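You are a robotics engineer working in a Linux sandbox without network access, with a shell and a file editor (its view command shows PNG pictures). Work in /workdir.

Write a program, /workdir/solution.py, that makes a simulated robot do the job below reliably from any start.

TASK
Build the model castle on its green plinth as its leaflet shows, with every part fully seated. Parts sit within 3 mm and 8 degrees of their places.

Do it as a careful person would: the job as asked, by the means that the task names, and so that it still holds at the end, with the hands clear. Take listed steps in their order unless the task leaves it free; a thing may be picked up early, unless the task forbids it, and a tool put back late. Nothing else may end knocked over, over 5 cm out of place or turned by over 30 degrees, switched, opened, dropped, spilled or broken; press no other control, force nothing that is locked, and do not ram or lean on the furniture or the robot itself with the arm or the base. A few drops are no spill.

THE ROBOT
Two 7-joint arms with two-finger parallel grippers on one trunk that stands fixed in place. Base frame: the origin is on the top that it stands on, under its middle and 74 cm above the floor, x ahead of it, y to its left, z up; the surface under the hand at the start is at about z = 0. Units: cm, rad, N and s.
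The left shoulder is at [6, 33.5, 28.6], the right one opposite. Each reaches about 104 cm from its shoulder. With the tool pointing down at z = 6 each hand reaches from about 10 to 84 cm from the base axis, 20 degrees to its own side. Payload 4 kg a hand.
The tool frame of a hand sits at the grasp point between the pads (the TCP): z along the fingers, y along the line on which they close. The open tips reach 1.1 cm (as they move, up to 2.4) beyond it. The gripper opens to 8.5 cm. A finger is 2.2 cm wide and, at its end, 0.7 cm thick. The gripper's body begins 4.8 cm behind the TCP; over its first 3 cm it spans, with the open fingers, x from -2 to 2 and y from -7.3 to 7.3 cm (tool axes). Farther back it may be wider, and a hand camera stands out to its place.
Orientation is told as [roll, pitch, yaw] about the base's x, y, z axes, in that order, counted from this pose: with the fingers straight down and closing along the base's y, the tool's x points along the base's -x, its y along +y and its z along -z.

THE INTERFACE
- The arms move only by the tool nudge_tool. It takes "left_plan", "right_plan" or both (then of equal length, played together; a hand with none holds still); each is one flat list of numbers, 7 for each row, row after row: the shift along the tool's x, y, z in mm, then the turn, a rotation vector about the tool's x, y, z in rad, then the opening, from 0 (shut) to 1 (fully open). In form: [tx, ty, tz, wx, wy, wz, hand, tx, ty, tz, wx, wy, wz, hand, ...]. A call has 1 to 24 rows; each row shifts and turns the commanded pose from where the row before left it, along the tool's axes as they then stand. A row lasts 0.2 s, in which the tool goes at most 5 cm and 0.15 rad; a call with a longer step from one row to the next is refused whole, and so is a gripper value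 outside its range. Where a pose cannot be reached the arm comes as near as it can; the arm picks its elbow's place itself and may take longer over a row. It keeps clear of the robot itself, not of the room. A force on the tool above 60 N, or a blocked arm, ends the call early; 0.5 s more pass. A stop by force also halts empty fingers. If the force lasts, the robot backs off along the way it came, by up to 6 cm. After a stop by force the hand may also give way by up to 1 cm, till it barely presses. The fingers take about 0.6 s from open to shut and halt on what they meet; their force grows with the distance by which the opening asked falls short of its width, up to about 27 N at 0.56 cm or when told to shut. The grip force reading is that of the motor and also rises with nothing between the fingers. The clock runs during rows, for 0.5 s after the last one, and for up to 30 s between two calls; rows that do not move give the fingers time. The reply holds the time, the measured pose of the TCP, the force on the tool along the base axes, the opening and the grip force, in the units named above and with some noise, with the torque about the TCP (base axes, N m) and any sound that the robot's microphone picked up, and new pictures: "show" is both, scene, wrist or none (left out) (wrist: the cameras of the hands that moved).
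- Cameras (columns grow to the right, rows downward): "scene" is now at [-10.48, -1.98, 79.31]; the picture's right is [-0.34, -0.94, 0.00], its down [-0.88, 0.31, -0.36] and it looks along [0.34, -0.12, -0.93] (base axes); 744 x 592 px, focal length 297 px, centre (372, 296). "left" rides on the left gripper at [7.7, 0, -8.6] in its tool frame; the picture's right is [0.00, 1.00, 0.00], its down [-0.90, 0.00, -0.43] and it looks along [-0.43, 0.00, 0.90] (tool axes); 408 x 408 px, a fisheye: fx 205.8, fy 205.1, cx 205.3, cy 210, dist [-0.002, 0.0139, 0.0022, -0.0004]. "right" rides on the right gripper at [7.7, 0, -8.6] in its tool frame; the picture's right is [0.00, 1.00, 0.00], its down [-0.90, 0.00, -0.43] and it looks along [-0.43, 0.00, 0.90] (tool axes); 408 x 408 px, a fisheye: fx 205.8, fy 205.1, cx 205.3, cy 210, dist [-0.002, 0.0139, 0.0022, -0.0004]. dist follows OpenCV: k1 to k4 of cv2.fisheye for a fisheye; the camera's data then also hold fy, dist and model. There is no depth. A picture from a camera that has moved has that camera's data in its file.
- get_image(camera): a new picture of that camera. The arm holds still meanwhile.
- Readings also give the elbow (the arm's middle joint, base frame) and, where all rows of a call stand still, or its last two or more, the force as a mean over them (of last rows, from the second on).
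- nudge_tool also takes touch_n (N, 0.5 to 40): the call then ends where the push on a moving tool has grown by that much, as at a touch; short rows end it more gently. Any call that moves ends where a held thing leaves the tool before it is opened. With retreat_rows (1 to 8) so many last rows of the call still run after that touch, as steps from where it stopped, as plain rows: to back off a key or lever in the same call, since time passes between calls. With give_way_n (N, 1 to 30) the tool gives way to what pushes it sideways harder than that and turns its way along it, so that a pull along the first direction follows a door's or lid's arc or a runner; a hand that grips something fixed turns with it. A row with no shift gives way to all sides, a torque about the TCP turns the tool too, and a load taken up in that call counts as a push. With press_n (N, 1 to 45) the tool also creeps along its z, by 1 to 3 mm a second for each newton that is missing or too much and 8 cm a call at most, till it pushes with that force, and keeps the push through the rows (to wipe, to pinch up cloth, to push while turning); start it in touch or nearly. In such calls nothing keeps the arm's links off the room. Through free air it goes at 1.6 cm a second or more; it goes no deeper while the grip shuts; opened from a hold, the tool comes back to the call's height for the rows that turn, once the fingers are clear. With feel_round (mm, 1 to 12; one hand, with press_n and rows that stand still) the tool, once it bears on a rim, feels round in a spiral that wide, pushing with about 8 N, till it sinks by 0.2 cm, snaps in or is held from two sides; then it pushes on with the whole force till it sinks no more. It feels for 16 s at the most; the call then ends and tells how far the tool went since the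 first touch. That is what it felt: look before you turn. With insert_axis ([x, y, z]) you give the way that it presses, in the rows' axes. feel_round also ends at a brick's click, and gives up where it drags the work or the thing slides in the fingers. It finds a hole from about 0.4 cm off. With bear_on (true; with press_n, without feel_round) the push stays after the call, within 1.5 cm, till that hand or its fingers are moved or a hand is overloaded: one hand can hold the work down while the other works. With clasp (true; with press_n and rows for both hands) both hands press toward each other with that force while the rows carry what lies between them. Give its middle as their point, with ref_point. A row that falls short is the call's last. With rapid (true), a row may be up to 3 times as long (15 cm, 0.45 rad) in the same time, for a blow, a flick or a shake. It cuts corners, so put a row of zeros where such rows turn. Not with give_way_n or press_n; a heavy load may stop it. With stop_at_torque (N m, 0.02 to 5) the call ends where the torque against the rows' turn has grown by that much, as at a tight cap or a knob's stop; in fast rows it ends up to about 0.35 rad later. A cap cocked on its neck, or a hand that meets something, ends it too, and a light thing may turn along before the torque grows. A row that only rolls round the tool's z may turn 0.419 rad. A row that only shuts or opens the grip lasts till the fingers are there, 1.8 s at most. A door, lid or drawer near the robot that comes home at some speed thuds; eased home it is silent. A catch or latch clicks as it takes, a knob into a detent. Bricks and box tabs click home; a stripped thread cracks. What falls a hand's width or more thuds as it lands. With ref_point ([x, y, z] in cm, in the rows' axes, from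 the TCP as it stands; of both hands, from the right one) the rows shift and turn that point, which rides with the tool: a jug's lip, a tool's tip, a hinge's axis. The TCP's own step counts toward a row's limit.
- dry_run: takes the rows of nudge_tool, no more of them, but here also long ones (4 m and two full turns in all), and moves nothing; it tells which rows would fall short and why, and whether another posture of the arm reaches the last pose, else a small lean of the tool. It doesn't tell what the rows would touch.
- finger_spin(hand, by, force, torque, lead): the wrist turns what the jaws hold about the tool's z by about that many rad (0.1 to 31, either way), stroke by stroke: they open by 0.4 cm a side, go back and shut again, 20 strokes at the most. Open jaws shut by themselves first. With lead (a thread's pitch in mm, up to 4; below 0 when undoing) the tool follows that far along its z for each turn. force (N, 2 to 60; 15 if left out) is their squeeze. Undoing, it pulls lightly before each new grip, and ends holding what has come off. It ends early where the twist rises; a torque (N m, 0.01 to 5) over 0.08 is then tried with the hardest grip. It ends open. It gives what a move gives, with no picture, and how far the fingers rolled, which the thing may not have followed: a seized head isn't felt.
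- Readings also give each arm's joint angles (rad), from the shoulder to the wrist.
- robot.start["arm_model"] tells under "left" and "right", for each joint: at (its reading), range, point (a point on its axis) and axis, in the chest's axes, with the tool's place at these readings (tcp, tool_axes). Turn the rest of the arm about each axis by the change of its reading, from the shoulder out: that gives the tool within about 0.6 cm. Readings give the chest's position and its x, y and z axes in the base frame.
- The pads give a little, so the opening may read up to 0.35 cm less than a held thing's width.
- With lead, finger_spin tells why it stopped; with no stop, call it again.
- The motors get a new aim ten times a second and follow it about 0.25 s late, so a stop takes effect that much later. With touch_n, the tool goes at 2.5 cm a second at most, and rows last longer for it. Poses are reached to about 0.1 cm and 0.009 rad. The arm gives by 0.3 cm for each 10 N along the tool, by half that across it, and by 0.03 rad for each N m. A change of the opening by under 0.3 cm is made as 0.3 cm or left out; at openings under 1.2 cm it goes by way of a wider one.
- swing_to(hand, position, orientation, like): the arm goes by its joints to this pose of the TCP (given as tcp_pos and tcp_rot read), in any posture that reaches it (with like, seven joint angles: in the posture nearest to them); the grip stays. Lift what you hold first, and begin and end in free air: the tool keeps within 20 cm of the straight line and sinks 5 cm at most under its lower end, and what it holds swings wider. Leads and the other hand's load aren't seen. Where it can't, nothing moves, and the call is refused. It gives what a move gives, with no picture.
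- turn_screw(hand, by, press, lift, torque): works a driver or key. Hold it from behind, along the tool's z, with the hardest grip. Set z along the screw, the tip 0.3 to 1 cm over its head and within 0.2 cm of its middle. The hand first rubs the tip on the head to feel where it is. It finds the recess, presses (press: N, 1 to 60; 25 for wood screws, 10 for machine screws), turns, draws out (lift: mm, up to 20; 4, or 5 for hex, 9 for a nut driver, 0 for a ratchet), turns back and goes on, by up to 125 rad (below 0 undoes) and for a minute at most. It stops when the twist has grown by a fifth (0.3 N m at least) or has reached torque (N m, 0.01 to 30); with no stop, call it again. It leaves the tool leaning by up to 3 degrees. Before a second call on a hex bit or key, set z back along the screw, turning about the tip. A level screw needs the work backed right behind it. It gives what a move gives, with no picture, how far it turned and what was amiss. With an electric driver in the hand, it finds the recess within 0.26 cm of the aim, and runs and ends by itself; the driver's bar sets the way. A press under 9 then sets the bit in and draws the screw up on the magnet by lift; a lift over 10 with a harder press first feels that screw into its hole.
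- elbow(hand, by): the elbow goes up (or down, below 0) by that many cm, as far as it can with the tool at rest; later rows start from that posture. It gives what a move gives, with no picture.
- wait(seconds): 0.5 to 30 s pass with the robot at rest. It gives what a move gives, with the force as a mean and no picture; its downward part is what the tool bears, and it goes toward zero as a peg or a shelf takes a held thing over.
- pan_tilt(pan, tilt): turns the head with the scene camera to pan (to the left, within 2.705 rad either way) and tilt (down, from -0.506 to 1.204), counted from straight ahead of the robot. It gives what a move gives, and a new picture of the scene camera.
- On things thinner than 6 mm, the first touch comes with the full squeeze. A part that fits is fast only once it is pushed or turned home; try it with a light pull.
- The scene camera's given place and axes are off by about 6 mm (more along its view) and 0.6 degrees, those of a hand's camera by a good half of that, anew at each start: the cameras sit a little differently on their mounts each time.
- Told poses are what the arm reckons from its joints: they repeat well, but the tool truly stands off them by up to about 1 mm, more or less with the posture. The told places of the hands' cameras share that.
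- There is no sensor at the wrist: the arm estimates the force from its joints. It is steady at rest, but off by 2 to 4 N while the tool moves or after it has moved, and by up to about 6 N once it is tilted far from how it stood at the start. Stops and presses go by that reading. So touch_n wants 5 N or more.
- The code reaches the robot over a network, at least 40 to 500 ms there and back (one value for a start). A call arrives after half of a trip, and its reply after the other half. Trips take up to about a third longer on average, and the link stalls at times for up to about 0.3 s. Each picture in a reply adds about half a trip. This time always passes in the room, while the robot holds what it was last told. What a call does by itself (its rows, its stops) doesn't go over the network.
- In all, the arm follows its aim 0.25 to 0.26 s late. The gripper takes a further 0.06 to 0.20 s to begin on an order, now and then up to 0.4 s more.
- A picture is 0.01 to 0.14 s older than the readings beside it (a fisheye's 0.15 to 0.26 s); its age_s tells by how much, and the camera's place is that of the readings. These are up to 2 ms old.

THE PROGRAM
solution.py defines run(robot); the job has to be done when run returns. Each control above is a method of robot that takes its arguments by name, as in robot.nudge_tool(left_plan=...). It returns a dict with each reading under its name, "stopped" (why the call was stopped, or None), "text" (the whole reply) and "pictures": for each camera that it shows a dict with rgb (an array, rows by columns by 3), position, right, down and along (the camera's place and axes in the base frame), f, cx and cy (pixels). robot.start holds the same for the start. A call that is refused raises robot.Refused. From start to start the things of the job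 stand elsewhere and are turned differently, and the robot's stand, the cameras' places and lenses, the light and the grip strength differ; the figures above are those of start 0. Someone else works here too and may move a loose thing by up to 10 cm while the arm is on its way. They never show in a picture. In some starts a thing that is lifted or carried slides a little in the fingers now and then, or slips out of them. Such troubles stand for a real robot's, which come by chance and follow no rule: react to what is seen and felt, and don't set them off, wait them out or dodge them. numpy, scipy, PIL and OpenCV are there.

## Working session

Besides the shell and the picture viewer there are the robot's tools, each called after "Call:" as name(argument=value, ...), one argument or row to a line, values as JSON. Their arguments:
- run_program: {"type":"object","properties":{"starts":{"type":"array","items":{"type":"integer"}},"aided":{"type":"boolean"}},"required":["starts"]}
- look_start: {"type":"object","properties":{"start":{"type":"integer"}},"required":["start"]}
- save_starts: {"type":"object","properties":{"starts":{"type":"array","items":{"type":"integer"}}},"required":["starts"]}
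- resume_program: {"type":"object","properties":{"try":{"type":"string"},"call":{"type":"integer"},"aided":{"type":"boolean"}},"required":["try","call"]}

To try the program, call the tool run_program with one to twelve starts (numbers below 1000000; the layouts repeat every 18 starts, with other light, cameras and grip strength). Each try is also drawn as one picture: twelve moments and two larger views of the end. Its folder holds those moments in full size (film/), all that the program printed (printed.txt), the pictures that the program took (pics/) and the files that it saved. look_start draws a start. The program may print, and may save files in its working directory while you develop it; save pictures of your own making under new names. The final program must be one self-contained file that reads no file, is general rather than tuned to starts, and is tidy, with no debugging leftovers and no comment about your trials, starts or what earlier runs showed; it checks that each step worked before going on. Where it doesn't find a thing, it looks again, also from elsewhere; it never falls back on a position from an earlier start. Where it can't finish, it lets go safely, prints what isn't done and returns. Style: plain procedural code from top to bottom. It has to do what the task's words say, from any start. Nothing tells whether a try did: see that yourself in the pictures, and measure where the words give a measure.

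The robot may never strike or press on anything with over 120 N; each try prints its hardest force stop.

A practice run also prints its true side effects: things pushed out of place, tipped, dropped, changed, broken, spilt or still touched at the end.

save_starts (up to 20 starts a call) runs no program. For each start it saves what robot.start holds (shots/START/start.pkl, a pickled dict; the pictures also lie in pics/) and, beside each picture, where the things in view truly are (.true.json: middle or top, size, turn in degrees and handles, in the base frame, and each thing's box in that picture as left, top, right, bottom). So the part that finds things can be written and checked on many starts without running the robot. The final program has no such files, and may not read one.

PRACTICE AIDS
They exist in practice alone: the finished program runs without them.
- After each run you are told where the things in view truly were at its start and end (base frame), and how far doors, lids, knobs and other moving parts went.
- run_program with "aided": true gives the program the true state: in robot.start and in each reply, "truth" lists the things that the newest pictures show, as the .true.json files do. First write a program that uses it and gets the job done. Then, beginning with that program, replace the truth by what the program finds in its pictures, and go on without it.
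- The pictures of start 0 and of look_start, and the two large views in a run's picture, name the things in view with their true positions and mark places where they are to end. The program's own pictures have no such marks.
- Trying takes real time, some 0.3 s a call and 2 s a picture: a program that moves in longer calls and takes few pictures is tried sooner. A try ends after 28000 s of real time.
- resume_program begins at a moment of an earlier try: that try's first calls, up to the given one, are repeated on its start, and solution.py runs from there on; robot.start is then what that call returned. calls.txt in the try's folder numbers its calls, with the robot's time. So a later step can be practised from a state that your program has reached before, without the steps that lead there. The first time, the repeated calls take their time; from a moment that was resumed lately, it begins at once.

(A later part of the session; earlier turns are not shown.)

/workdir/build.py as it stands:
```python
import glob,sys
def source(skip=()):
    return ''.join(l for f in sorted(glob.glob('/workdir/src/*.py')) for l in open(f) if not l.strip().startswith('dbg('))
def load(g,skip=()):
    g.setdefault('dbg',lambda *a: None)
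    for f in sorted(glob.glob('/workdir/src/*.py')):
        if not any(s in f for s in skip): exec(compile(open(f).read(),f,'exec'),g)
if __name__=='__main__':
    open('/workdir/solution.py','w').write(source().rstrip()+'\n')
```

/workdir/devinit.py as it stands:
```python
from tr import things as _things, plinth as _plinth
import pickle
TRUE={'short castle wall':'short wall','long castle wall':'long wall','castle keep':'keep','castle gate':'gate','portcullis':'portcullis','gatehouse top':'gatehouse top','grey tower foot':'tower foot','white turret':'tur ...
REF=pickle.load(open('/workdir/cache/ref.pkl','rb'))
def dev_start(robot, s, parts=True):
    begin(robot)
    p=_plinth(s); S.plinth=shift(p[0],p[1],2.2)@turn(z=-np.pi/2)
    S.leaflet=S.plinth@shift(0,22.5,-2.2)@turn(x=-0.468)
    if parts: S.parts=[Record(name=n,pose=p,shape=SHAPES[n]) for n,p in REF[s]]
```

```bash
cd /workdir; cat src/60_planning.py src/90_main.py
```

```text
# ---------------------------------------------------------------- choosing grips

STAND_OFF = 5.0  # how far back along its fingers a hand waits before and after a grip
PLAY = 1.6  # how much wider than a part the fingers open to take it
LET_GO = 0.7  # and to leave it


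def grips(shape):
    """Ways to hold a shape, the firm ones first: the tool's pose in the shape's frame and the width."""
    found = []
    for rank, (axis, width) in enumerate(shape.pinches):
        closing = np.eye(3)[axis]
        a, b = np.delete(np.eye(3), axis, 0)
        middle = np.array([0, 0, width / 2 if axis == Z else shape.middle[2]])
        steps = np.arange(-90, 91)[:, None] * 0.1
        face = (middle + (steps * a)[:, None] + steps * b).reshape(-1, 3)
        face = face[np.logical_and(*[inside(shape.solids, face + closing * s * (width / 2 - 0.01)) for s in (1, -1)])]
        boxes = hand_boxes(width + 0.2)
        for angle in np.arange(24 // (shape.turns if axis == Z else 1)) * np.pi / 12:
            for y in (closing, -closing)[:2 if axis == Z or shape.turns == 1 else 1]:
                z = np.cos(angle) * a + np.sin(angle) * b
                x = np.cross(y, z)
                across, along = (face - face.mean(0)) @ x, (face - face.mean(0)) @ z
                for side, depth in product((0, 0.7, -0.7, 1.5, -1.5, 4, -4, 7, -7), (0.22, 0.5, 0.75, 1.1, 1.6, 2.3, 3.1)):
                    under = abs(across - side) < 1.1
                    tip = along[under].min(initial=99) + depth
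                    pressed = under & (along < tip)
                    if (pressed & (abs(across - side) < 0.85)).sum() < 15:
                        continue
                    pose = frame(x, y, z, face.mean(0) + side * x + (tip - tip_reach(width)) * z)
                    lever, spot = np.sqrt(face[pressed].var(0).sum()), face[pressed].mean(0)
                    cost = (0.1 * rank + 0.1 / min(lever, 0.85) + 0.15 / min(depth, 2.3) + 0.04 * norm(spot - middle)
                            + 0.2 * abs(across[pressed].mean() - side))
                    if box_gap(boxes, pose, shape.skin) > 0.05:
                        found.append(Record(pose=pose, width=width, cost=cost))
    return sorted(found, key=lambda grip: grip.cost)


def symmetries(shape):
    return [turn(z=2 * np.pi * k / shape.turns) for k in range(shape.turns)]


def slant(pose):
    """How far a tool's fingers are from pointing straight down."""
    return np.arccos(np.clip(-pose[2, 2], -1, 1))


def access(hand, part):
    """A test of whether a hand can come to a pose, open or shut there and leave, with the other one parked."""
    other = OTHER[hand]
    points = np.vstack([room_points([part]), arm_points(other, posture_at(other, PARKED_JOINTS), bare=True)])
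    tree, known = cKDTree(points), {}

    def works(pose, width, wider, margin):
        boxes = hand_boxes(width, wider)
        back, lifted = pose @ shift(z=-STAND_OFF), shift(z=STAND_OFF) @ pose
        key = tuple(np.round(pose[:3] / (0.05, 0.05, 0.05, 4)).ravel())
        if key not in known:
            known[key] = Record(near=points[tree.query_ball_point(apply(pose, (0, 0, -10)), 20)], reached=None)
        if known[key].reached is False or ground_gap(boxes, pose) < min(margin - 0.15, 0.18):
            return False
        if any(box_gap(boxes, p, known[key].near) < margin for p in (pose, pose @ shift(z=-2), back, lifted)):
            return False
        if known[key].reached is None:
            known[key].reached = not (dead_end(hand, back) or dead_end(hand, lifted)) and bool(
                reach(hand, back, tree, (pose, lifted)))
        return known[key].reached

    return works


def seat_of(step):
    """Where the part of a step belongs."""
    _, base, place, _ = STEPS[step]
    return (S.plinth if base is None else S.built[base].pose) @ place


def placing(works, part, step, grip, steepest):
    """The turn in which a part in this grip can be lowered into its seat, or None."""
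    if slant(grip.pose) > steepest:
        return None
    for margin in (0.8, 0.2, 0.0)[:3 if holder_of(part) else 2]:
        for spin in symmetries(part.shape):
            if works(seat_of(step) @ spin @ grip.pose, grip.width, grip.width + LET_GO, margin):
                return spin
    return None


def free_spots(part):
    """Poses in which a part could stand upright on level ground with room all round, the best first."""
    radius = norm(part.shape.skin[:, :2]).max()
    spots = np.array([on_table(u, v, 0) for u in np.arange(-44, 45, 2) for v in np.arange(-16, 21, 2)])
    rim = np.array([(x, y, 0) for x in (-1, 1) for y in (-1, 1)]) * (radius + 1)
    points = room_points([part])
    room = cKDTree(points[(points[:, 2] > BOARD_TOP) & (points[:, 2] < 20), :2]).query(spots[:, :2])[0] - radius
    shoulders = np.min([norm(spots - (6, SIDE[hand] * 33, 0)) for hand in HANDS], 0)
    level = np.ptp(ground(spots[:, None] + rim), axis=1) == 0
    cost = 0.05 * norm(spots - S.plinth[:3, 3]) - np.minimum(room, 7) - 0.4 * np.minimum(shoulders, 27)
    chosen = []
    for k in np.argsort(cost):
        if level[k] and room[k] > 1.5 and all(norm(spots[k] - spot) > 7 for spot in chosen):
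            chosen.append(spots[k])
    return [shift(*spot + UP * ground(spot)) @ turn(z=k * np.pi / 4) for spot in chosen[:6] for k in range(8)]


def setting_down(works, spots, grip):
    """One of the poses in which a part in this grip can be stood on the table, or None."""
    if slant(grip.pose) < 1.15:
        for pose in spots:
            if works(pose @ grip.pose, grip.width, grip.width + PLAY, 0.8):
                return pose
    return None


def hands_apart(giving, taking):
    """Whether two hands can hold a part in these grips at once, the second coming and the first leaving."""
    if giving.pose[:3, 2] @ taking.pose[:3, 2] > 0.3:
        return False
    points = apply(giving.pose, box_points(hand_boxes(giving.width, giving.width + LET_GO), 0.6))
    boxes = hand_boxes(taking.width, taking.width + PLAY)
    leaving, coming = -giving.pose[:3, 2], taking.pose[:3, 2]
    return all(box_gap(boxes, taking.pose, points + way * far) > 0.4
               for way, far in ((coming, 0), (coming, 1.5), (coming, 3), (leaving, 1.5), (leaving, 3)))


def meeting(part, holds):
    """A pose in free air at which both hands can hold a part, each with its tool as holds tells; or None."""
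    points = room_points([part])
    tree = cKDTree(points)
    square = turn(*swing(unit(holds["right"][:3, 2] - holds["left"][:3, 2]), np.eye(3)[1]))
    beside = S.plinth[1, 3] - np.copysign(17, S.plinth[1, 3])
    for spot, yaw in product([(32, beside, 22), (32, 0, 30)], (0, 0.4, -0.4)):
        poses = [shift(*spot) @ turn(z=yaw) @ turn(y=k * np.pi / 6) @ square @ shift(*-part.shape.middle) for k in range(12)]
        for pose in sorted(poses, key=lambda pose: sum(slant(pose @ hold) - (pose @ hold)[2, 0] / 3 for hold in holds.values())):
            arms = {}
            for hand, hold in holds.items():
                at, back = pose @ hold, pose @ hold @ shift(z=-STAND_OFF)
                if slant(at) < 1.8 and box_gap(hand_boxes(FULL_OPENING), at, points) > 2.5:
                    arms[hand] = not (dead_end(hand, at) or dead_end(hand, back)) and reach(hand, at, tree, [back])
            if len(arms) == 2 and all(arms.values()):
                return pose
    return None


def handing_over(hand, part, giving, receiving):
    """The other hand's grip and the pose at which it can take over a part in this grip, or None."""
    tries = 0
    for grip in receiving:
        for spin in symmetries(part.shape)[::max(part.shape.turns // 8, 1)]:
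            taking = Record(pose=spin @ grip.pose, width=grip.width)
            if tries < 3 and hands_apart(giving, taking):
                tries += 1
                pose = meeting(part, {hand: giving.pose, OTHER[hand]: taking.pose})
                if pose is not None:
                    return taking, pose
    return None


def ways_on(part, step):
    """What can be done with a part once it is held, from the best to the last resort.

    Each way is an action and a test that gives, for a hand and a grip, what the action needs, or None.
    """
    works, spots = {hand: access(hand, part) for hand in HANDS}, free_spots(part)
    stands = part.name not in HOLDERS

    def place(steepest):
        return lambda hand, grip: placing(works[hand], part, step, grip, steepest)

    def set_down(hand, grip):
        return setting_down(works[hand], spots, grip) if stands else None

    @cache
    def receiving(hand, straight):
        good = (g for g in part.shape.grips if (slant(g.pose) < 0.1) == straight and slant(g.pose) < 1.1
                and (place(0.6)(hand, g) is not None or set_down(hand, g) is not None))
        return list(islice(good, 6 if straight else 40))

    def hand_over(straight):
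        return lambda hand, grip: handing_over(hand, part, grip, receiving(OTHER[hand], straight))

    return works, [("place", place(0.3)), ("set down", set_down), ("place", place(0.9)),
                   ("hand over", hand_over(True)), ("hand over", hand_over(False))]


def plan_pick(part, step, at_hand=None):
    """The hand and the grip to take a part with, so that it can be brought on to its seat; or None."""
    works, ways = ways_on(part, step)
    picks = []
    for hand, grip, spin in product(HANDS, part.shape.grips, symmetries(part.shape)):
        pose = part.pose @ spin @ grip.pose
        if slant(pose) < 1.15:
            far = norm(pose[:2, 3] - (6, SIDE[hand] * 33))
            cost = grip.cost + 0.3 * slant(pose) + 0.6 * slant(grip.pose) + 0.003 * abs(far - 40) - 0.15 * (hand == at_hand)
            picks += [Record(hand=hand, grip=grip, spin=spin, pose=pose, play=play, margin=margin, cost=cost + extra)
                      for play, margin, extra in ((PLAY, 0.6, 0), (1.0, 0.35, 0.2), (0.7, 0.15, 1.0))]
    picks.sort(key=lambda pick: pick.cost)
    for last_resort in (False, True):
        for action, test in ways:
            dead_ends = set()
            for pick in picks:
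                key, width = (pick.hand, id(pick.grip)), pick.grip.width
                if key in dead_ends or (pick.margin < 0.2 or pick.grip.cost > 1.0) != last_resort:
                    continue
                if action != "hand over" and slant(pick.grip.pose) > 1.15:
                    continue
                if works[pick.hand](pick.pose, width, min(width + pick.play, FULL_OPENING), pick.margin):
                    if test(pick.hand, pick.grip) is not None:
                        return Record(hand=pick.hand, pose=pick.spin @ pick.grip.pose, width=width, play=pick.play,
                                      margin=pick.margin, action=action, cost=pick.grip.cost)
                    dead_ends.add(key)
    return None


# ---------------------------------------------------------------- the job

def begin(robot):
    """Takes over the robot and what it tells of itself."""
    S.robot, S.reading = robot, robot.start
    S.arm_model = {hand: {key: np.array(value) for key, value in robot.start["arm_model"][hand].items()}
                   for hand in HANDS}
    S.chest, S.robot_points = np.array(robot.start["chest position"]), robot_points()
    S.command = {hand: tool(hand) for hand in HANDS}
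    S.camera_place = {hand: apply(inv(tool(hand)), robot.start["pictures"][hand]["position"]) for hand in HANDS}
    S.grip, S.held = dict.fromkeys(HANDS, 1.0), dict.fromkeys(HANDS)
    S.mount = {camera: np.eye(4) for camera in (*HANDS, "scene")}
    S.wood, S.parts, S.holders, S.built, S.dead_ends = {}, [], [], {}, []


def survey():
    """Finds the plinth and the leaflet, calibrates the cameras and gives views of the whole table."""
    for pans in ((0.3, -0.3), (0.0, 0.7, -0.7), (0.15, -0.15)):
        views = overview(pans)
        S.plinth = find_plinth(views)
        if S.plinth is not None:
            break
        for hand in HANDS:
            move(hand, shift(-4, SIDE[hand] * 4) @ S.command[hand])
    else:
        raise Trouble("the plinth was not found")
    S.leaflet = find_leaflet(views)
    close = []
    for hand in HANDS:
        park(OTHER[hand])
        close += view_plinth(hand)
    views = view_table()
    park("left")
    views += overview((0.3, -0.3))
    S.plinth = find_plinth(close)
    calibrate(close + views)
    measure_wood(close + views)
    S.leaflet = find_leaflet(views)
    return close + views


def take_stock(views):
    """Finds all the parts of the kit."""
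    S.parts = [Record(name=name, shape=SHAPES[name], pose=None, last_seen=None, regrip=False) for name, *_ in STEPS]
    S.holders = [Record(shape=HOLDERS[p.name], pose=None, part=p) for p in S.parts if p.name in HOLDERS]
    found = find_parts(Counter(p.name for p in S.parts), views, S.plinth[:2, 3] - (32, 56), (66, 112))
    adopt(S.parts, found, views)
    dbg('stock', [round(f.rating, 2) for f in found])
    find_lost()


def fetch(step):
    """Takes up a part for a step."""
    find_lost()
    choices = [p for p in loose_parts() if p.name == STEPS[step][0] and p.pose is not None]
    plans = [(part, plan_pick(part, step)) for part in choices]
    plans = [(part, pick) for part, pick in plans if pick]
    if not plans:
        S.dead_ends = []
        for part in choices:
            inspect(HANDS[int(centre(part)[1] < 0)], part)
        raise Trouble(f"no {STEPS[step][0]} can be reached")
    part, pick = min(plans, key=lambda plan: plan[1].cost)
    inspect(pick.hand, part)
    find_lost()
    pick = plan_pick(part, step, pick.hand) if part.pose is not None else None
    if pick is None:
        raise Trouble(f"the {part.name} can't be taken")
    dbg('pick', pick.hand, pick.action, pick.width, pick.cost, pick.margin, slant(pick.pose), slant(part.pose @ pick.pose))
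    part.regrip = False
    take(part, pick)


def bring_on(hand, step):
    """Does the best thing that can be done with the part in a hand."""
    part = S.held[hand]
    for action, test in ways_on(part, step)[1]:
        how = None if action == "place" and part.regrip else test(hand, Record(pose=inv(part.in_hand), width=part.width))
        if how is not None:
            dbg('action', action)
            part.regrip = False
            if action == "place":
                return insert(hand, part, step, how)
            return set_down(hand, part, how) if action == "set down" else hand_over(hand, part, *how)
    dbg('action', 'aside')
    return lay_aside(hand)


def build(step):
    """Carries out one step of the leaflet, trying again where something goes wrong."""
    S.dead_ends, upset = [], False
    for _ in range(16):
        try:
            if upset:
                upset = False
                recover()
            hand = next((hand for hand in HANDS if S.held[hand]), None)
            if hand:
                bring_on(hand, step)
            elif step not in S.built:
                fetch(step)
            if step in S.built:
                return
        except Trouble as trouble:
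            print(f"{STEPS[step][0]}: {trouble}")
            upset = True
    raise Trouble(f"the {STEPS[step][0]} could not be seated")


def run(robot):
    for shape in SHAPES.values():
        shape.templates, shape.grips = list(templates(shape)), grips(shape)
    begin(robot)
    take_stock(survey())
    for step in range(len(STEPS)):
        dbg('STEP', step, STEPS[step][0])
        build(step)
    check_castle("left", range(len(STEPS)))
    for hand in HANDS:
        park(hand)
```

```bash
cd /workdir; cat src/70_handling.py; cat devrun.py
```

```text
# ---------------------------------------------------------------- keeping track of the parts

def loose_parts():
    return [p for p in S.parts if not any(p is q for q in (*S.built.values(), *S.held.values()))]


def holder_of(part):
    return next((hand for hand in HANDS if S.held[hand] is part), None)


def lose(part, where):
    part.pose, part.last_seen, part.views = None, where, []


def note_holder(part):
    """Where a part that can't stand alone is seen standing, there is its holder."""
    for holder in S.holders:
        if holder.part is part and abs(part.pose[2, 2]) > 0.9:
            foot = apply(part.pose, UP * part.shape.middle[2]) * (1, 1, 0)
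            holder.pose = shift(*foot + UP * ground(foot)) @ turn(z=np.arctan2(part.pose[1, 0], part.pose[0, 0]))


def things_near(point, without):
    """The shapes and poses of what may hide something at a point."""
    return [(p.shape, p.pose) for p in S.parts + S.holders
            if p is not without and p.pose is not None and norm(centre(p) - point) < 14]


def views_round(hand, point, count=3, turn_by=0.0, out=11.0, height=23.0):
    """Close views of a point from several sides."""
    park(OTHER[hand])
    views, toward = [], np.arctan2(*(tool(hand)[:2, 3] - point[:2])[::-1]) + turn_by
    for k in range(count):
        for aside, far, up in ((0, out, 0), (0.6, out, 0), (-0.6, out, 0), (0, 4, 2), (0, out, 7)):
            angle = toward + 2 * np.pi * k / count + aside
            eye = np.r_[point[:2] + far * np.array([np.cos(angle), np.sin(angle)]), height + up]
            view = look_from(hand, eye, point)
            if view:
                views.append(view)
                break
    return views


def recheck(views, point):
    """Fits the loose parts round a point anew; one that the views don't confirm counts as lost."""
    for part in loose_parts():
        if part.pose is not None and norm(centre(part) - point) < 15:
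            seen, others = nearest_views(views, centre(part), 7), things_near(centre(part), part)
            if len(seen) >= 2:
                again = Record(**vars(part))
                best_fit(again, [part.pose], seen, others)
                rate(again, seen, others)
                dbg('recheck', part.name, part.rating, again.rating, again.support, centre(again) - centre(part), truth_error(part))
                if again.rating < 0.72 * min(part.rating, 0.7):
                    lose(part, centre(part))
                elif norm(centre(again) - centre(part)) > 0.3:
                    part.pose, part.views = again.pose, []


def adopt(lost, found, views):
    """Gives lost parts the poses of those that were found."""
    for find in found:
        if find.rating > LEAST_RATING:
            part = next(p for p in lost if p.pose is None and p.name == find.name)
            part.pose, part.rating, part.support = find.pose, find.rating, find.support
            part.views = nearest_views(views, centre(part), 4)
            note_holder(part)


def find_lost():
    """Looks for the parts whose place is unknown: where they were last seen, then all over the table."""
    for attempt in range(4):
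        lost = [p for p in loose_parts() if p.pose is None]
        if not lost:
            return
        if attempt < 2 and lost[0].last_seen is not None:
            spot = lost[0].last_seen * (1, 1, 0)
            hand = HANDS[(spot[1] < 0) ^ attempt]
            views = views_round(hand, spot, 5, attempt, height=26)
            corner, size = spot[:2] - 20, (40, 40)
        else:
            views = view_table(offset=(7, -3)[attempt % 2])
            corner, size = S.plinth[:2, 3] - TABLE_SIZE[::-1] / 2, TABLE_SIZE[::-1]
        known = [p for p in S.parts if p.pose is not None]
        found = find_parts(Counter(p.name for p in lost), views, corner, size, known) if views else []
        dbg('search', attempt, [(f.name, f.rating, centre(f), truth_error(f)) for f in found])
        adopt(lost, found, views)


def inspect(hand, part):
    """Looks closely at a part and at what stands round it."""
    middle = centre(part)
    views = views_round(hand, middle)
    recheck(views, middle)
    if part.pose is not None:
        part.views = views + part.views[:4]
        polish(part, part.views, things_near(middle, part))
        at_rest = settled(part.shape, part.pose)
        if distance(part.shape, part.pose, at_rest) < 0.25:
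            part.pose = at_rest
        note_holder(part)
        dbg('inspected', part.name, len(views), part.rating, part.support, centre(part) - middle, truth_error(part))


# ---------------------------------------------------------------- taking and leaving

# How a part may have slid between the pads: along the tool's x and z, and turned about its y.
SLIDES = [(0, 0, 0), (0, 0.5, 0), (0, 1.0, 0), (0, -0.4, 0), (0.5, 0.2, 0), (-0.5, 0.2, 0), (0, 0.2, 0.2), (0, 0.2, -0.2)]


def check_grip(hand):
    """Makes sure that a hand still holds its part."""
    part = S.held[hand]
    if opening(hand) < 0.2:
        S.held[hand] = None
        lose(part, tool(hand)[:3, 3])
        raise Trouble(f"the {part.name} has slipped out of the {hand} hand")


def hold(hand, part, in_hand):
    """Notes that a hand holds a part, and where that sits in the tool's frame."""
    S.held[hand], part.width, part.views = part, opening(hand), []
    part.in_hand = part.as_taken = in_hand


def measure_hold(hand, view):
    """Finds how a part sits between the pads, which leave it free to slide and to turn about their axis.

    One view tells little about depth, so that is taken from the grip unless the part has clearly slid.
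    """
    check_grip(hand)
    part, at = S.held[hand], tool(hand)

    def fit(in_hand, spread, reaches):
        return fit_pose(part.shape, at @ in_hand, [view], spread, reaches, axes=at[:3, :3])

    slides = [shift(x=x, z=z) @ turn(y=angle) for x, z, angle in SLIDES]
    free = max((fit(slide @ part.as_taken, (0.3, 0.04, 0.3, 0.006, 0.1, 0.008), (7, 5, 4, 3, 2, 2)) for slide in slides),
               key=lambda found: found.support)
    tight = (0.1, 0.04, 0.015, 0.004, 0.015, 0.005), (4, 3, 2, 2)
    best = fit(part.as_taken, *tight)
    dbg('hold', part.name, best.support, free.support, distance(part.shape, free.pose, best.pose), (inv(at) @ best.pose)[:3, 3] - part.as_taken[:3, 3], rotvec(inv(at) @ best.pose @ inv(part.as_taken))[1], truth_error(part, best.pose), show=(view, [(part.shape, best.pose), (part.shape, free.pose)]))
    if free.support > 1.12 * best.support and distance(part.shape, free.pose, at @ part.as_taken) > 0.3:
        part.as_taken, best = inv(at) @ free.pose, free
        dbg('SLID', truth_error(part, best.pose))
    part.in_hand, part.pose, part.width = inv(at) @ best.pose, best.pose, opening(hand)


def feel_toward(hand, goal, step=0.2):
    """Moves slowly till the tool meets something; tells how far it stayed short of the goal."""
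    play(hand, line(S.command[hand], goal, step=step), touch_n=6)
    return norm(tool(hand)[:3, 3] - goal[:3, 3])


def close_on(hand, part, grip):
    """Goes from the stand-off to a grip on a part and shuts the fingers; tells where the part then sits."""
    start, goal = S.command[hand], part.pose @ grip.pose
    move(hand, goal @ shift(z=-STAND_OFF * 0.8))
    short = feel_toward(hand, goal, step=0.45)
    if short < 0.35:
        set_fingers(hand, 0)
    dbg('closed', short, bool(S.reading['stopped']), opening(hand), grip.width, S.reading[hand + '_force'])
    if short >= 0.35 or abs(opening(hand) - grip.width + 0.05) > min(0.4, grip.width * 0.6):
        set_fingers(hand, max(grip.width + LET_GO, opening(hand) + 0.4))
        move(hand, start, step=1.5)
        raise Trouble(f"the {hand} hand did not get hold of the {part.name}")
    off = inv(tool(hand)) @ goal
    return shift(x=off[0, 3], z=off[2, 3]) @ turn(y=rotvec(off)[1]) @ inv(grip.pose)


def take(part, pick):
    """Picks a part up."""
    hand, goal = pick.hand, part.pose @ pick.pose
    park(OTHER[hand])
    set_fingers(hand, pick.width + pick.play)
    travel(hand, goal @ shift(z=-STAND_OFF), [goal, shift(z=STAND_OFF) @ goal], margin=min(pick.margin, 1.0))
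    view, others = photograph(hand), things_near(centre(part), part)
    now = fit_pose(part.shape, part.pose, [view], (0.15, 0.15, 0.01, 0.005, 0.005, 0.03), (6, 4, 3, 2), others)
    colour = coloured(part.shape, now.pose, [view], others)
    dbg('before grip', now.support, colour, apply(now.pose, part.shape.middle) - centre(part), truth_error(part, now.pose), show=(view, [(part.shape, now.pose)]))
    if now.support + 0.3 * colour < 0.6 * min(part.rating, 0.7) or distance(part.shape, now.pose, part.pose) > 0.5:
        part.views = []
        raise Trouble(f"the {part.name} is not where it was seen")
    part.pose = now.pose
    try:
        hold(hand, part, close_on(hand, part, pick))
    except Trouble:
        part.views = []
        S.dead_ends.append((hand, goal @ shift(z=-STAND_OFF)))
        raise
    move(hand, shift(z=STAND_OFF) @ S.command[hand], step=1.0)
    measure_hold(hand, photograph(hand))


def let_go(hand, wider):
    """Opens the fingers and draws them back."""
    set_fingers(hand, opening(hand) + wider)
    S.held[hand] = None
    move(hand, S.command[hand] @ shift(z=-STAND_OFF), step=1.5)


def carry_over(hand, part, pose, height):
    """Brings a held part to some height over a pose."""
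    park(OTHER[hand])
    goal = pose @ inv(part.in_hand)
    travel(hand, shift(z=height) @ goal, [goal, goal @ shift(z=-STAND_OFF)], margin=1.0)


def set_down(hand, part, pose):
    """Sets a held part on the table."""
    carry_over(hand, part, pose, STAND_OFF)
    measure_hold(hand, photograph(hand))
    move(hand, shift(z=1) @ pose @ inv(part.in_hand), step=2)
    feel_toward(hand, shift(z=-0.4) @ pose @ inv(part.in_hand))
    check_grip(hand)
    part.pose = settled(part.shape, tool(hand) @ part.in_hand)
    let_go(hand, PLAY)


def lay_aside(hand):
    """Puts a held part down on a free spot just as it hangs, with the tool pointing down."""
    part = S.held[hand]
    for spot in free_spots(part):
        at = pointing_down(spot[:3, 3], np.arctan2(spot[1, 0], spot[0, 0]))
        lowest = min(hovering(part.shape, at @ part.in_hand), ground_gap(hand_boxes(part.width), at) - 0.3)
        at = shift(z=-lowest) @ at
        if find_route(hand, shift(z=STAND_OFF) @ at, [at], margin=1.0, tidy=False):
            return set_down(hand, part, at @ part.in_hand)
    go_home(hand)
    raise Trouble(f"there is no room for the {part.name}")


def hand_over(giver, part, grip, pose):
    """Passes a held part to the other hand."""
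    taker = OTHER[giver]
    park(taker)
    goal = pose @ inv(part.in_hand)
    travel(giver, goal, [goal @ shift(z=-STAND_OFF)])
    measure_hold(giver, photograph(giver))
    goal = part.pose @ grip.pose
    set_fingers(taker, grip.width + PLAY)
    travel(taker, goal @ shift(z=-STAND_OFF), [goal], margin=0.4)
    check_grip(giver)
    views = [photograph(hand) for hand in HANDS]
    now = fit_pose(part.shape, part.pose, views, (0.15, 0.15, 0.15, 0.02, 0.02, 0.02), (6, 4, 3, 2))
    dbg('offered', now.support, apply(now.pose, part.shape.middle) - centre(part), truth_error(part, now.pose), show=(views[HANDS.index(taker)], [(part.shape, now.pose)]))
    part.pose = now.pose
    hold(taker, part, close_on(taker, part, grip))
    let_go(giver, LET_GO)
    park(giver)
    measure_hold(taker, photograph(taker))


def recover():
    """After a mishap: notes what a hand has lost, and backs the hands away from whatever they are near."""
    for hand in HANDS:
        S.command[hand] = tool(hand)
        if S.held[hand] and opening(hand) < 0.2:
            lose(S.held[hand], tool(hand)[:3, 3])
            S.held[hand] = None
    for hand in sorted(HANDS, key=lambda hand: S.held[hand] is not None):
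        at = tool(hand)
        if box_gap(hand_boxes(opening(hand)), at, obstacles(hand)) < 2.5 or at[2, 3] < 14:
            feel_toward(hand, shift(z=STAND_OFF) @ at if S.held[hand] else at @ shift(z=-STAND_OFF), step=0.5)


# ---------------------------------------------------------------- seating a part

SEATED = 0.25  # how far over its seat a part may seem to be when it is down
SEARCH = [np.zeros(3)] * 2 + [radius * np.array([np.cos(k * 2.4), np.sin(k * 2.4), 0])
                              for k, radius in enumerate(np.linspace(0.05, 0.15, 12))]


def sight_plinth(views):
    """Fits the plinth anew; the board that bears it is loose, and the castle goes with it."""
    fit = fit_pose(PLINTH, S.plinth, views, (0.2, 0.2, 0.015, 0.0005, 0.0005, 0.006), (6, 4, 3, 2),
                   things_near(S.plinth[:3, 3], None))
    drift = fit.pose @ inv(S.plinth)
    dbg('plinth', fit.support, fit.pose[:3, 3] - S.plinth[:3, 3], 1000 * rotvec(drift)[2])
    S.plinth = fit.pose
    for part in S.built.values():
        part.pose = drift @ part.pose


def sight_seat(hand, step):
    """Finds the held part and its seat in one view, so that the camera's errors are the same for both."""
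    view, below = photograph(hand), STEPS[step][1]
    measure_hold(hand, view)
    sight_plinth([view])
    if below is not None:
        base = S.built[below]
        fit = fit_pose(base.shape, base.pose, [view], (0.05, 0.05, 0.015, 0.002, 0.002, 0.004), (3, 2, 2),
                       things_near(centre(base), base), prior=seat_of(below))
        dbg('base', fit.support, apply(fit.pose, base.shape.middle) - apply(seat_of(below), base.shape.middle))
        base.pose = fit.pose


def insert(hand, part, step, spin):
    """Lowers a held part into its seat, aiming by the hand's camera and by touch."""
    _, below, _, depth = STEPS[step]

    def aim(height, aside=0):
        return shift(*UP * height + aside) @ seat_of(step) @ spin @ inv(part.in_hand)

    def press(**options):
        play(hand, [S.command[hand]] * 3, press_n=12, insert_axis=(-tool(hand)[2, :3]).tolist(), **options)

    def over_seat():
        check_grip(hand)
        return apply(inv(seat_of(step)), (tool(hand) @ part.in_hand)[:3, 3])[2]

    skyline = max([PLINTH_TOP + 1] + [apply(p.pose, p.shape.skin)[:, 2].max() for p in S.built.values()])
    carry_over(hand, part, seat_of(step) @ spin, skyline + 2.5 - seat_of(step)[2, 3])
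    sight_seat(hand, step)
    move(hand, aim(depth + 0.7), step=1.5)
    height = depth
    for attempt, aside in enumerate(SEARCH):
        sight_seat(hand, step)
        move(hand, aim(height + 0.35, aside))
        feel_toward(hand, aim(-0.3, aside), step=0.15)
        dbg('touch', attempt, apply(inv(seat_of(step)), (tool(hand) @ part.in_hand)[:3, 3]), S.reading[hand + '_force'], bool(S.reading['stopped']), truth_error(part, None, step))
        if over_seat() > SEATED - 0.1:
            press()
            dbg('pressed', over_seat(), S.reading[hand + '_force'], truth_error(part, None, step))
        if over_seat() > depth - 0.15 and below is None and attempt % 3 == 2:
            press(feel_round=2)
            dbg('felt', over_seat(), bool(S.reading['stopped']), truth_error(part, None, step))
        height = over_seat()
        if height < SEATED:
            break
        if abs(height - depth) < 0.2:  # it stands on the rim, which tells how far it sticks out of the fingers
            part.as_taken, height = inv(tool(hand)) @ shift(z=depth - height) @ tool(hand) @ part.as_taken, depth
        move(hand, shift(z=0.6) @ S.command[hand], step=0.5)
    else:
        part.regrip = True
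        raise Trouble(f"the {part.name} does not go in")
    part.pose, S.built[step] = seat_of(step), part
    let_go(hand, LET_GO)
    if in_doubt(step, [photograph(hand)]):
        check_castle(hand, [step])


def in_doubt(step, views):
    """Whether views speak against the part of a step being in its seat."""
    part, seat = S.built[step], seat_of(step)
    others = things_near(centre(part), part)
    seated = fit_pose(part.shape, seat, views, (0.05, 0.05, 0.02, 0.004, 0.004, 0.01), (3, 2, 2), others)
    starts = [seat, shift(z=0.6) @ seat] + [seat @ shift(z=0.3) @ turn(*lean) for lean in np.vstack([np.eye(3), -np.eye(3)]) * 0.12]
    spread = (0.08, 0.08, 0.3, 0.05, 0.05, 0.05) if len(views) == 1 else (0.3, 0.3, 0.3, 0.1, 0.1, 0.1)
    free = max((fit_pose(part.shape, start, views, spread, (5, 4, 3, 2), others) for start in starts), key=lambda fit: fit.support)
    off = norm(apply(free.pose, part.shape.middle) - apply(seat, part.shape.middle))
    dbg('seat', step, len(views), seated.support, free.support, off, distance(part.shape, free.pose, seat), coloured(part.shape, seat, views, others), truth_error(part, None, step), show=(views[0], [(part.shape, seated.pose), (part.shape, free.pose)]))
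    return seated.support < 0.2 or off > 0.25 and free.support > 1.15 * seated.support


def check_castle(hand, steps):
    """Looks at the castle from all round; parts that are not in their seats count as loose again."""
    views = views_round(hand, S.plinth[:3, 3] + 3 * UP, 4, out=14, height=27)
    sight_plinth(views)
    for step in steps:
        if step in S.built and (in_doubt(step, views) or STEPS[step][1] not in (None, *S.built)):
            dbg('UNSEATED', step)
"""dev harness: from devrun import run"""
import sys,os,time,pickle,traceback; sys.path.insert(0,'/workdir')
os.environ.setdefault('OMP_NUM_THREADS','1'); os.environ.setdefault('OPENBLAS_NUM_THREADS','1')
import build as _build, dev
import numpy as np
OPT=dict(cached=True,steps=None,overlay=True)
_f=None; _t0=time.time(); _n=[0]
def _fmt(a):
    if isinstance(a,(float,np.floating)): return '%.2f'%a
    if isinstance(a,np.ndarray) and a.ndim==1: return '['+' '.join(('%.2f' if abs(a).max()>0.06 else '%.3f')%x for x in a)+']'
    if isinstance(a,(list,tuple)): return '('+' '.join(_fmt(x) for x in a)+')'
    return str(a)
def dbg(*a,show=None):
    global _f
    if _f is None: _f=open('dbg.txt','w')
    tag=''
    if show is not None and OPT['overlay']:
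        os.makedirs('ov',exist_ok=True); _n[0]+=1; v,things=show; tag=' <ov%d>'%_n[0]
        pickle.dump(({k:x for k,x in vars(v).items() if k!='smooth'},[(next((n for n,q in SHAPES.items() if q is sh),'plinth'),p) for sh,p in things],dict(S.mount),S.plinth,dict(S.wood),
            [(p.name,p.pose) for p in S.parts],S.robot.truth,{h:(tool(h),opening(h)) for h in HANDS}),open('ov/%d.pkl'%_n[0],'wb'))
    _f.write('%4d %4.0f | '%(S.robot.n,time.time()-_t0)+' '.join(_fmt(x) for x in a)[:400]+tag+'\n'); _f.flush()
_build.load(globals())
exec(open('/workdir/devinit.py').read())
def truth_of(part,pose):
    c=apply(pose,part.shape.middle)
    T=[t for t in S.robot.truth if TRUE.get(t['name'])==part.name]
    return min(T,key=lambda t:norm(t['centre']-c)) if T else None
def truth_error(part,pose=None,step=None):
    pose=seat_of(step) if step is not None else part.pose if pose is None else pose
    t=truth_of(part,pose)
    if t is None: return 'T?'
    e=apply(pose,part.shape.middle)-t['centre']
    yaw=np.degrees(np.arctan2(pose[1,0],pose[0,0])); tilt=np.degrees(np.arccos(np.clip(pose[2,2],-1,1)))
    return 'T%s yaw%+.0f tilt %.0f/%s'%('['+' '.join('%.2f'%x for x in e)+']',wrap(yaw-t['yaw'],360/min(part.shape.turns,4)) if part.shape.turns<5 else 0,tilt,t['tilt'])
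_real_run,_survey,_find_parts=run,survey,find_parts
def _load(s):
    V,st=pickle.load(open('/workdir/cache/survey%d.pkl'%(s%18),'rb'))
    for k in ('plinth','mount','wood','leaflet'): setattr(S,k,st[k])
    for v in V: v.smooth=cv2.GaussianBlur(np.float32(v.rgb),(0,0),.6)
    return V
def survey():
    s=START
    if OPT['cached'] and 36<=s<54 and os.path.exists('/workdir/cache/survey%d.pkl'%(s%18)):
        V=_load(s); park('left'); park('right'); return V
    V=_survey()
    if 36<=s<54:
        W=[Record(**{k:x for k,x in vars(v).items() if k!='smooth'}) for v in V]
        pickle.dump((W,{k:getattr(S,k) for k in ('plinth','mount','wood','leaflet')}),open('/workdir/cache/survey%d.pkl'%(s%18),'wb'))
    return V
def run(robot):
    global START
    START=int(os.getcwd().split('start')[-1])
    try: _real_run(dev.Log(robot))
    except Exception:
        dbg('CRASH',traceback.format_exc()[-380:]); print(traceback.format_exc()[-250:]); dump_state('crash.pkl')
    print('built',len(S.built),'calls',S.robot.n,'real',round(time.time()-_t0))
def dump_state(name):
    def strip(p): return {k:x for k,x in vars(p).items() if k not in('shape','views')}
    idx=lambda q: next((i for i,p in enumerate(S.parts) if p is q),None)
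    st={k:x for k,x in vars(S).items() if k not in('robot','parts','holders','held','built','reading')}
    pickle.dump((st,{k:x for k,x in S.reading.items() if k!='pictures'},[strip(p) for p in S.parts],[(next(n for n,q in HOLDERS.items() if q is h.shape),h.pose) for h in S.holders],
        {h:idx(p) for h,p in S.held.items()},{k:idx(p) for k,p in S.built.items()}),open(name,'wb'))
def load_state(name):
    st,S.reading,parts,holders,held,built=pickle.load(open(name,'rb')); vars(S).update(st)
    S.parts=[Record(shape=SHAPES[p['name']],views=[],**p) for p in parts]; S.holders=[Record(shape=HOLDERS[n],pose=p) for n,p in holders]
    S.held={h:None if i is None else S.parts[i] for h,i in held.items()}; S.built={k:S.parts[i] for k,i in built.items()}
def _trouble_init(self,*a):
    Exception.__init__(self,*a)
    if isinstance(getattr(S,'robot',None),dev.Log): dbg('TROUBLE',*a); dump_state('state%d.pkl'%S.robot.n)
Trouble.__init__=_trouble_init
def prepare():
    c='/workdir/cache/grips.pkl'; import hashlib,inspect as I
    key=hashlib.md5((open('/workdir/src/10_shapes.py').read()+open('/workdir/src/60_planning.py').read().split('def symmetries')[0]+open('/workdir/src/40_arm.py').read().split('def tip_reach')[1].split('def box_points')[0]).encode()).hexdigest()
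    try: k,G=pickle.load(open(c,'rb')); assert k==key
    except Exception:
        G={n:_grips(sh) for n,sh in SHAPES.items()}; pickle.dump((key,G),open(c+str(os.getpid()),'wb')); os.replace(c+str(os.getpid()),c)
    for n,sh in SHAPES.items(): sh.grips=G[n]
_grips=grips
def grips(shape):
    if not hasattr(shape,'grips'): prepare()
    return shape.grips
```

```bash
cd /workdir; cat solution.py; cat summ.py; ls runs | tail -12; free -m
```

```text
import sys; sys.path.insert(0,'/workdir')
from devrun import run
import sys,re,glob
for d in sorted(sum((glob.glob('runs/%s*'%a) for a in sys.argv[1:]),[])):
    try: L=open(d+'/dbg.txt').read().split('\n')
    except OSError: continue
    out=[]
    for l in L:
        b=l.split('| ',1)[-1]
        if b.startswith('STEP'): out.append(' | '+b.split()[1]+':')
        elif b.startswith('pick'): out.append(b.split()[1][0].upper())
        elif b.startswith('action'): out.append({'p':'','s':'D','h':'H','a':'A'}[b[7]])
        elif b.startswith('touch'): out.append('t')
        elif b.startswith('felt'): out.append('f')
        elif b.startswith('TROUBLE'): out.append('!')
        elif b.startswith('SLID'): out.append('~')
        elif b.startswith('UNSEAT'): out.append('U'+b.split()[1])
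        elif b.startswith('swing'): out.append('@')
        elif b.startswith('search'): out.append('?')
    print(d[5:],''.join(out))
015_start38
015_start40
015_start41
015_start42
016_start36
016_start37
016_start38
016_start40
016_start41
016_start42
017_start36
017_start38
               total        used        free      shared  buff/cache   available
Mem:            3984         334        3655          13         216        3649
Swap:              0           0           0
```

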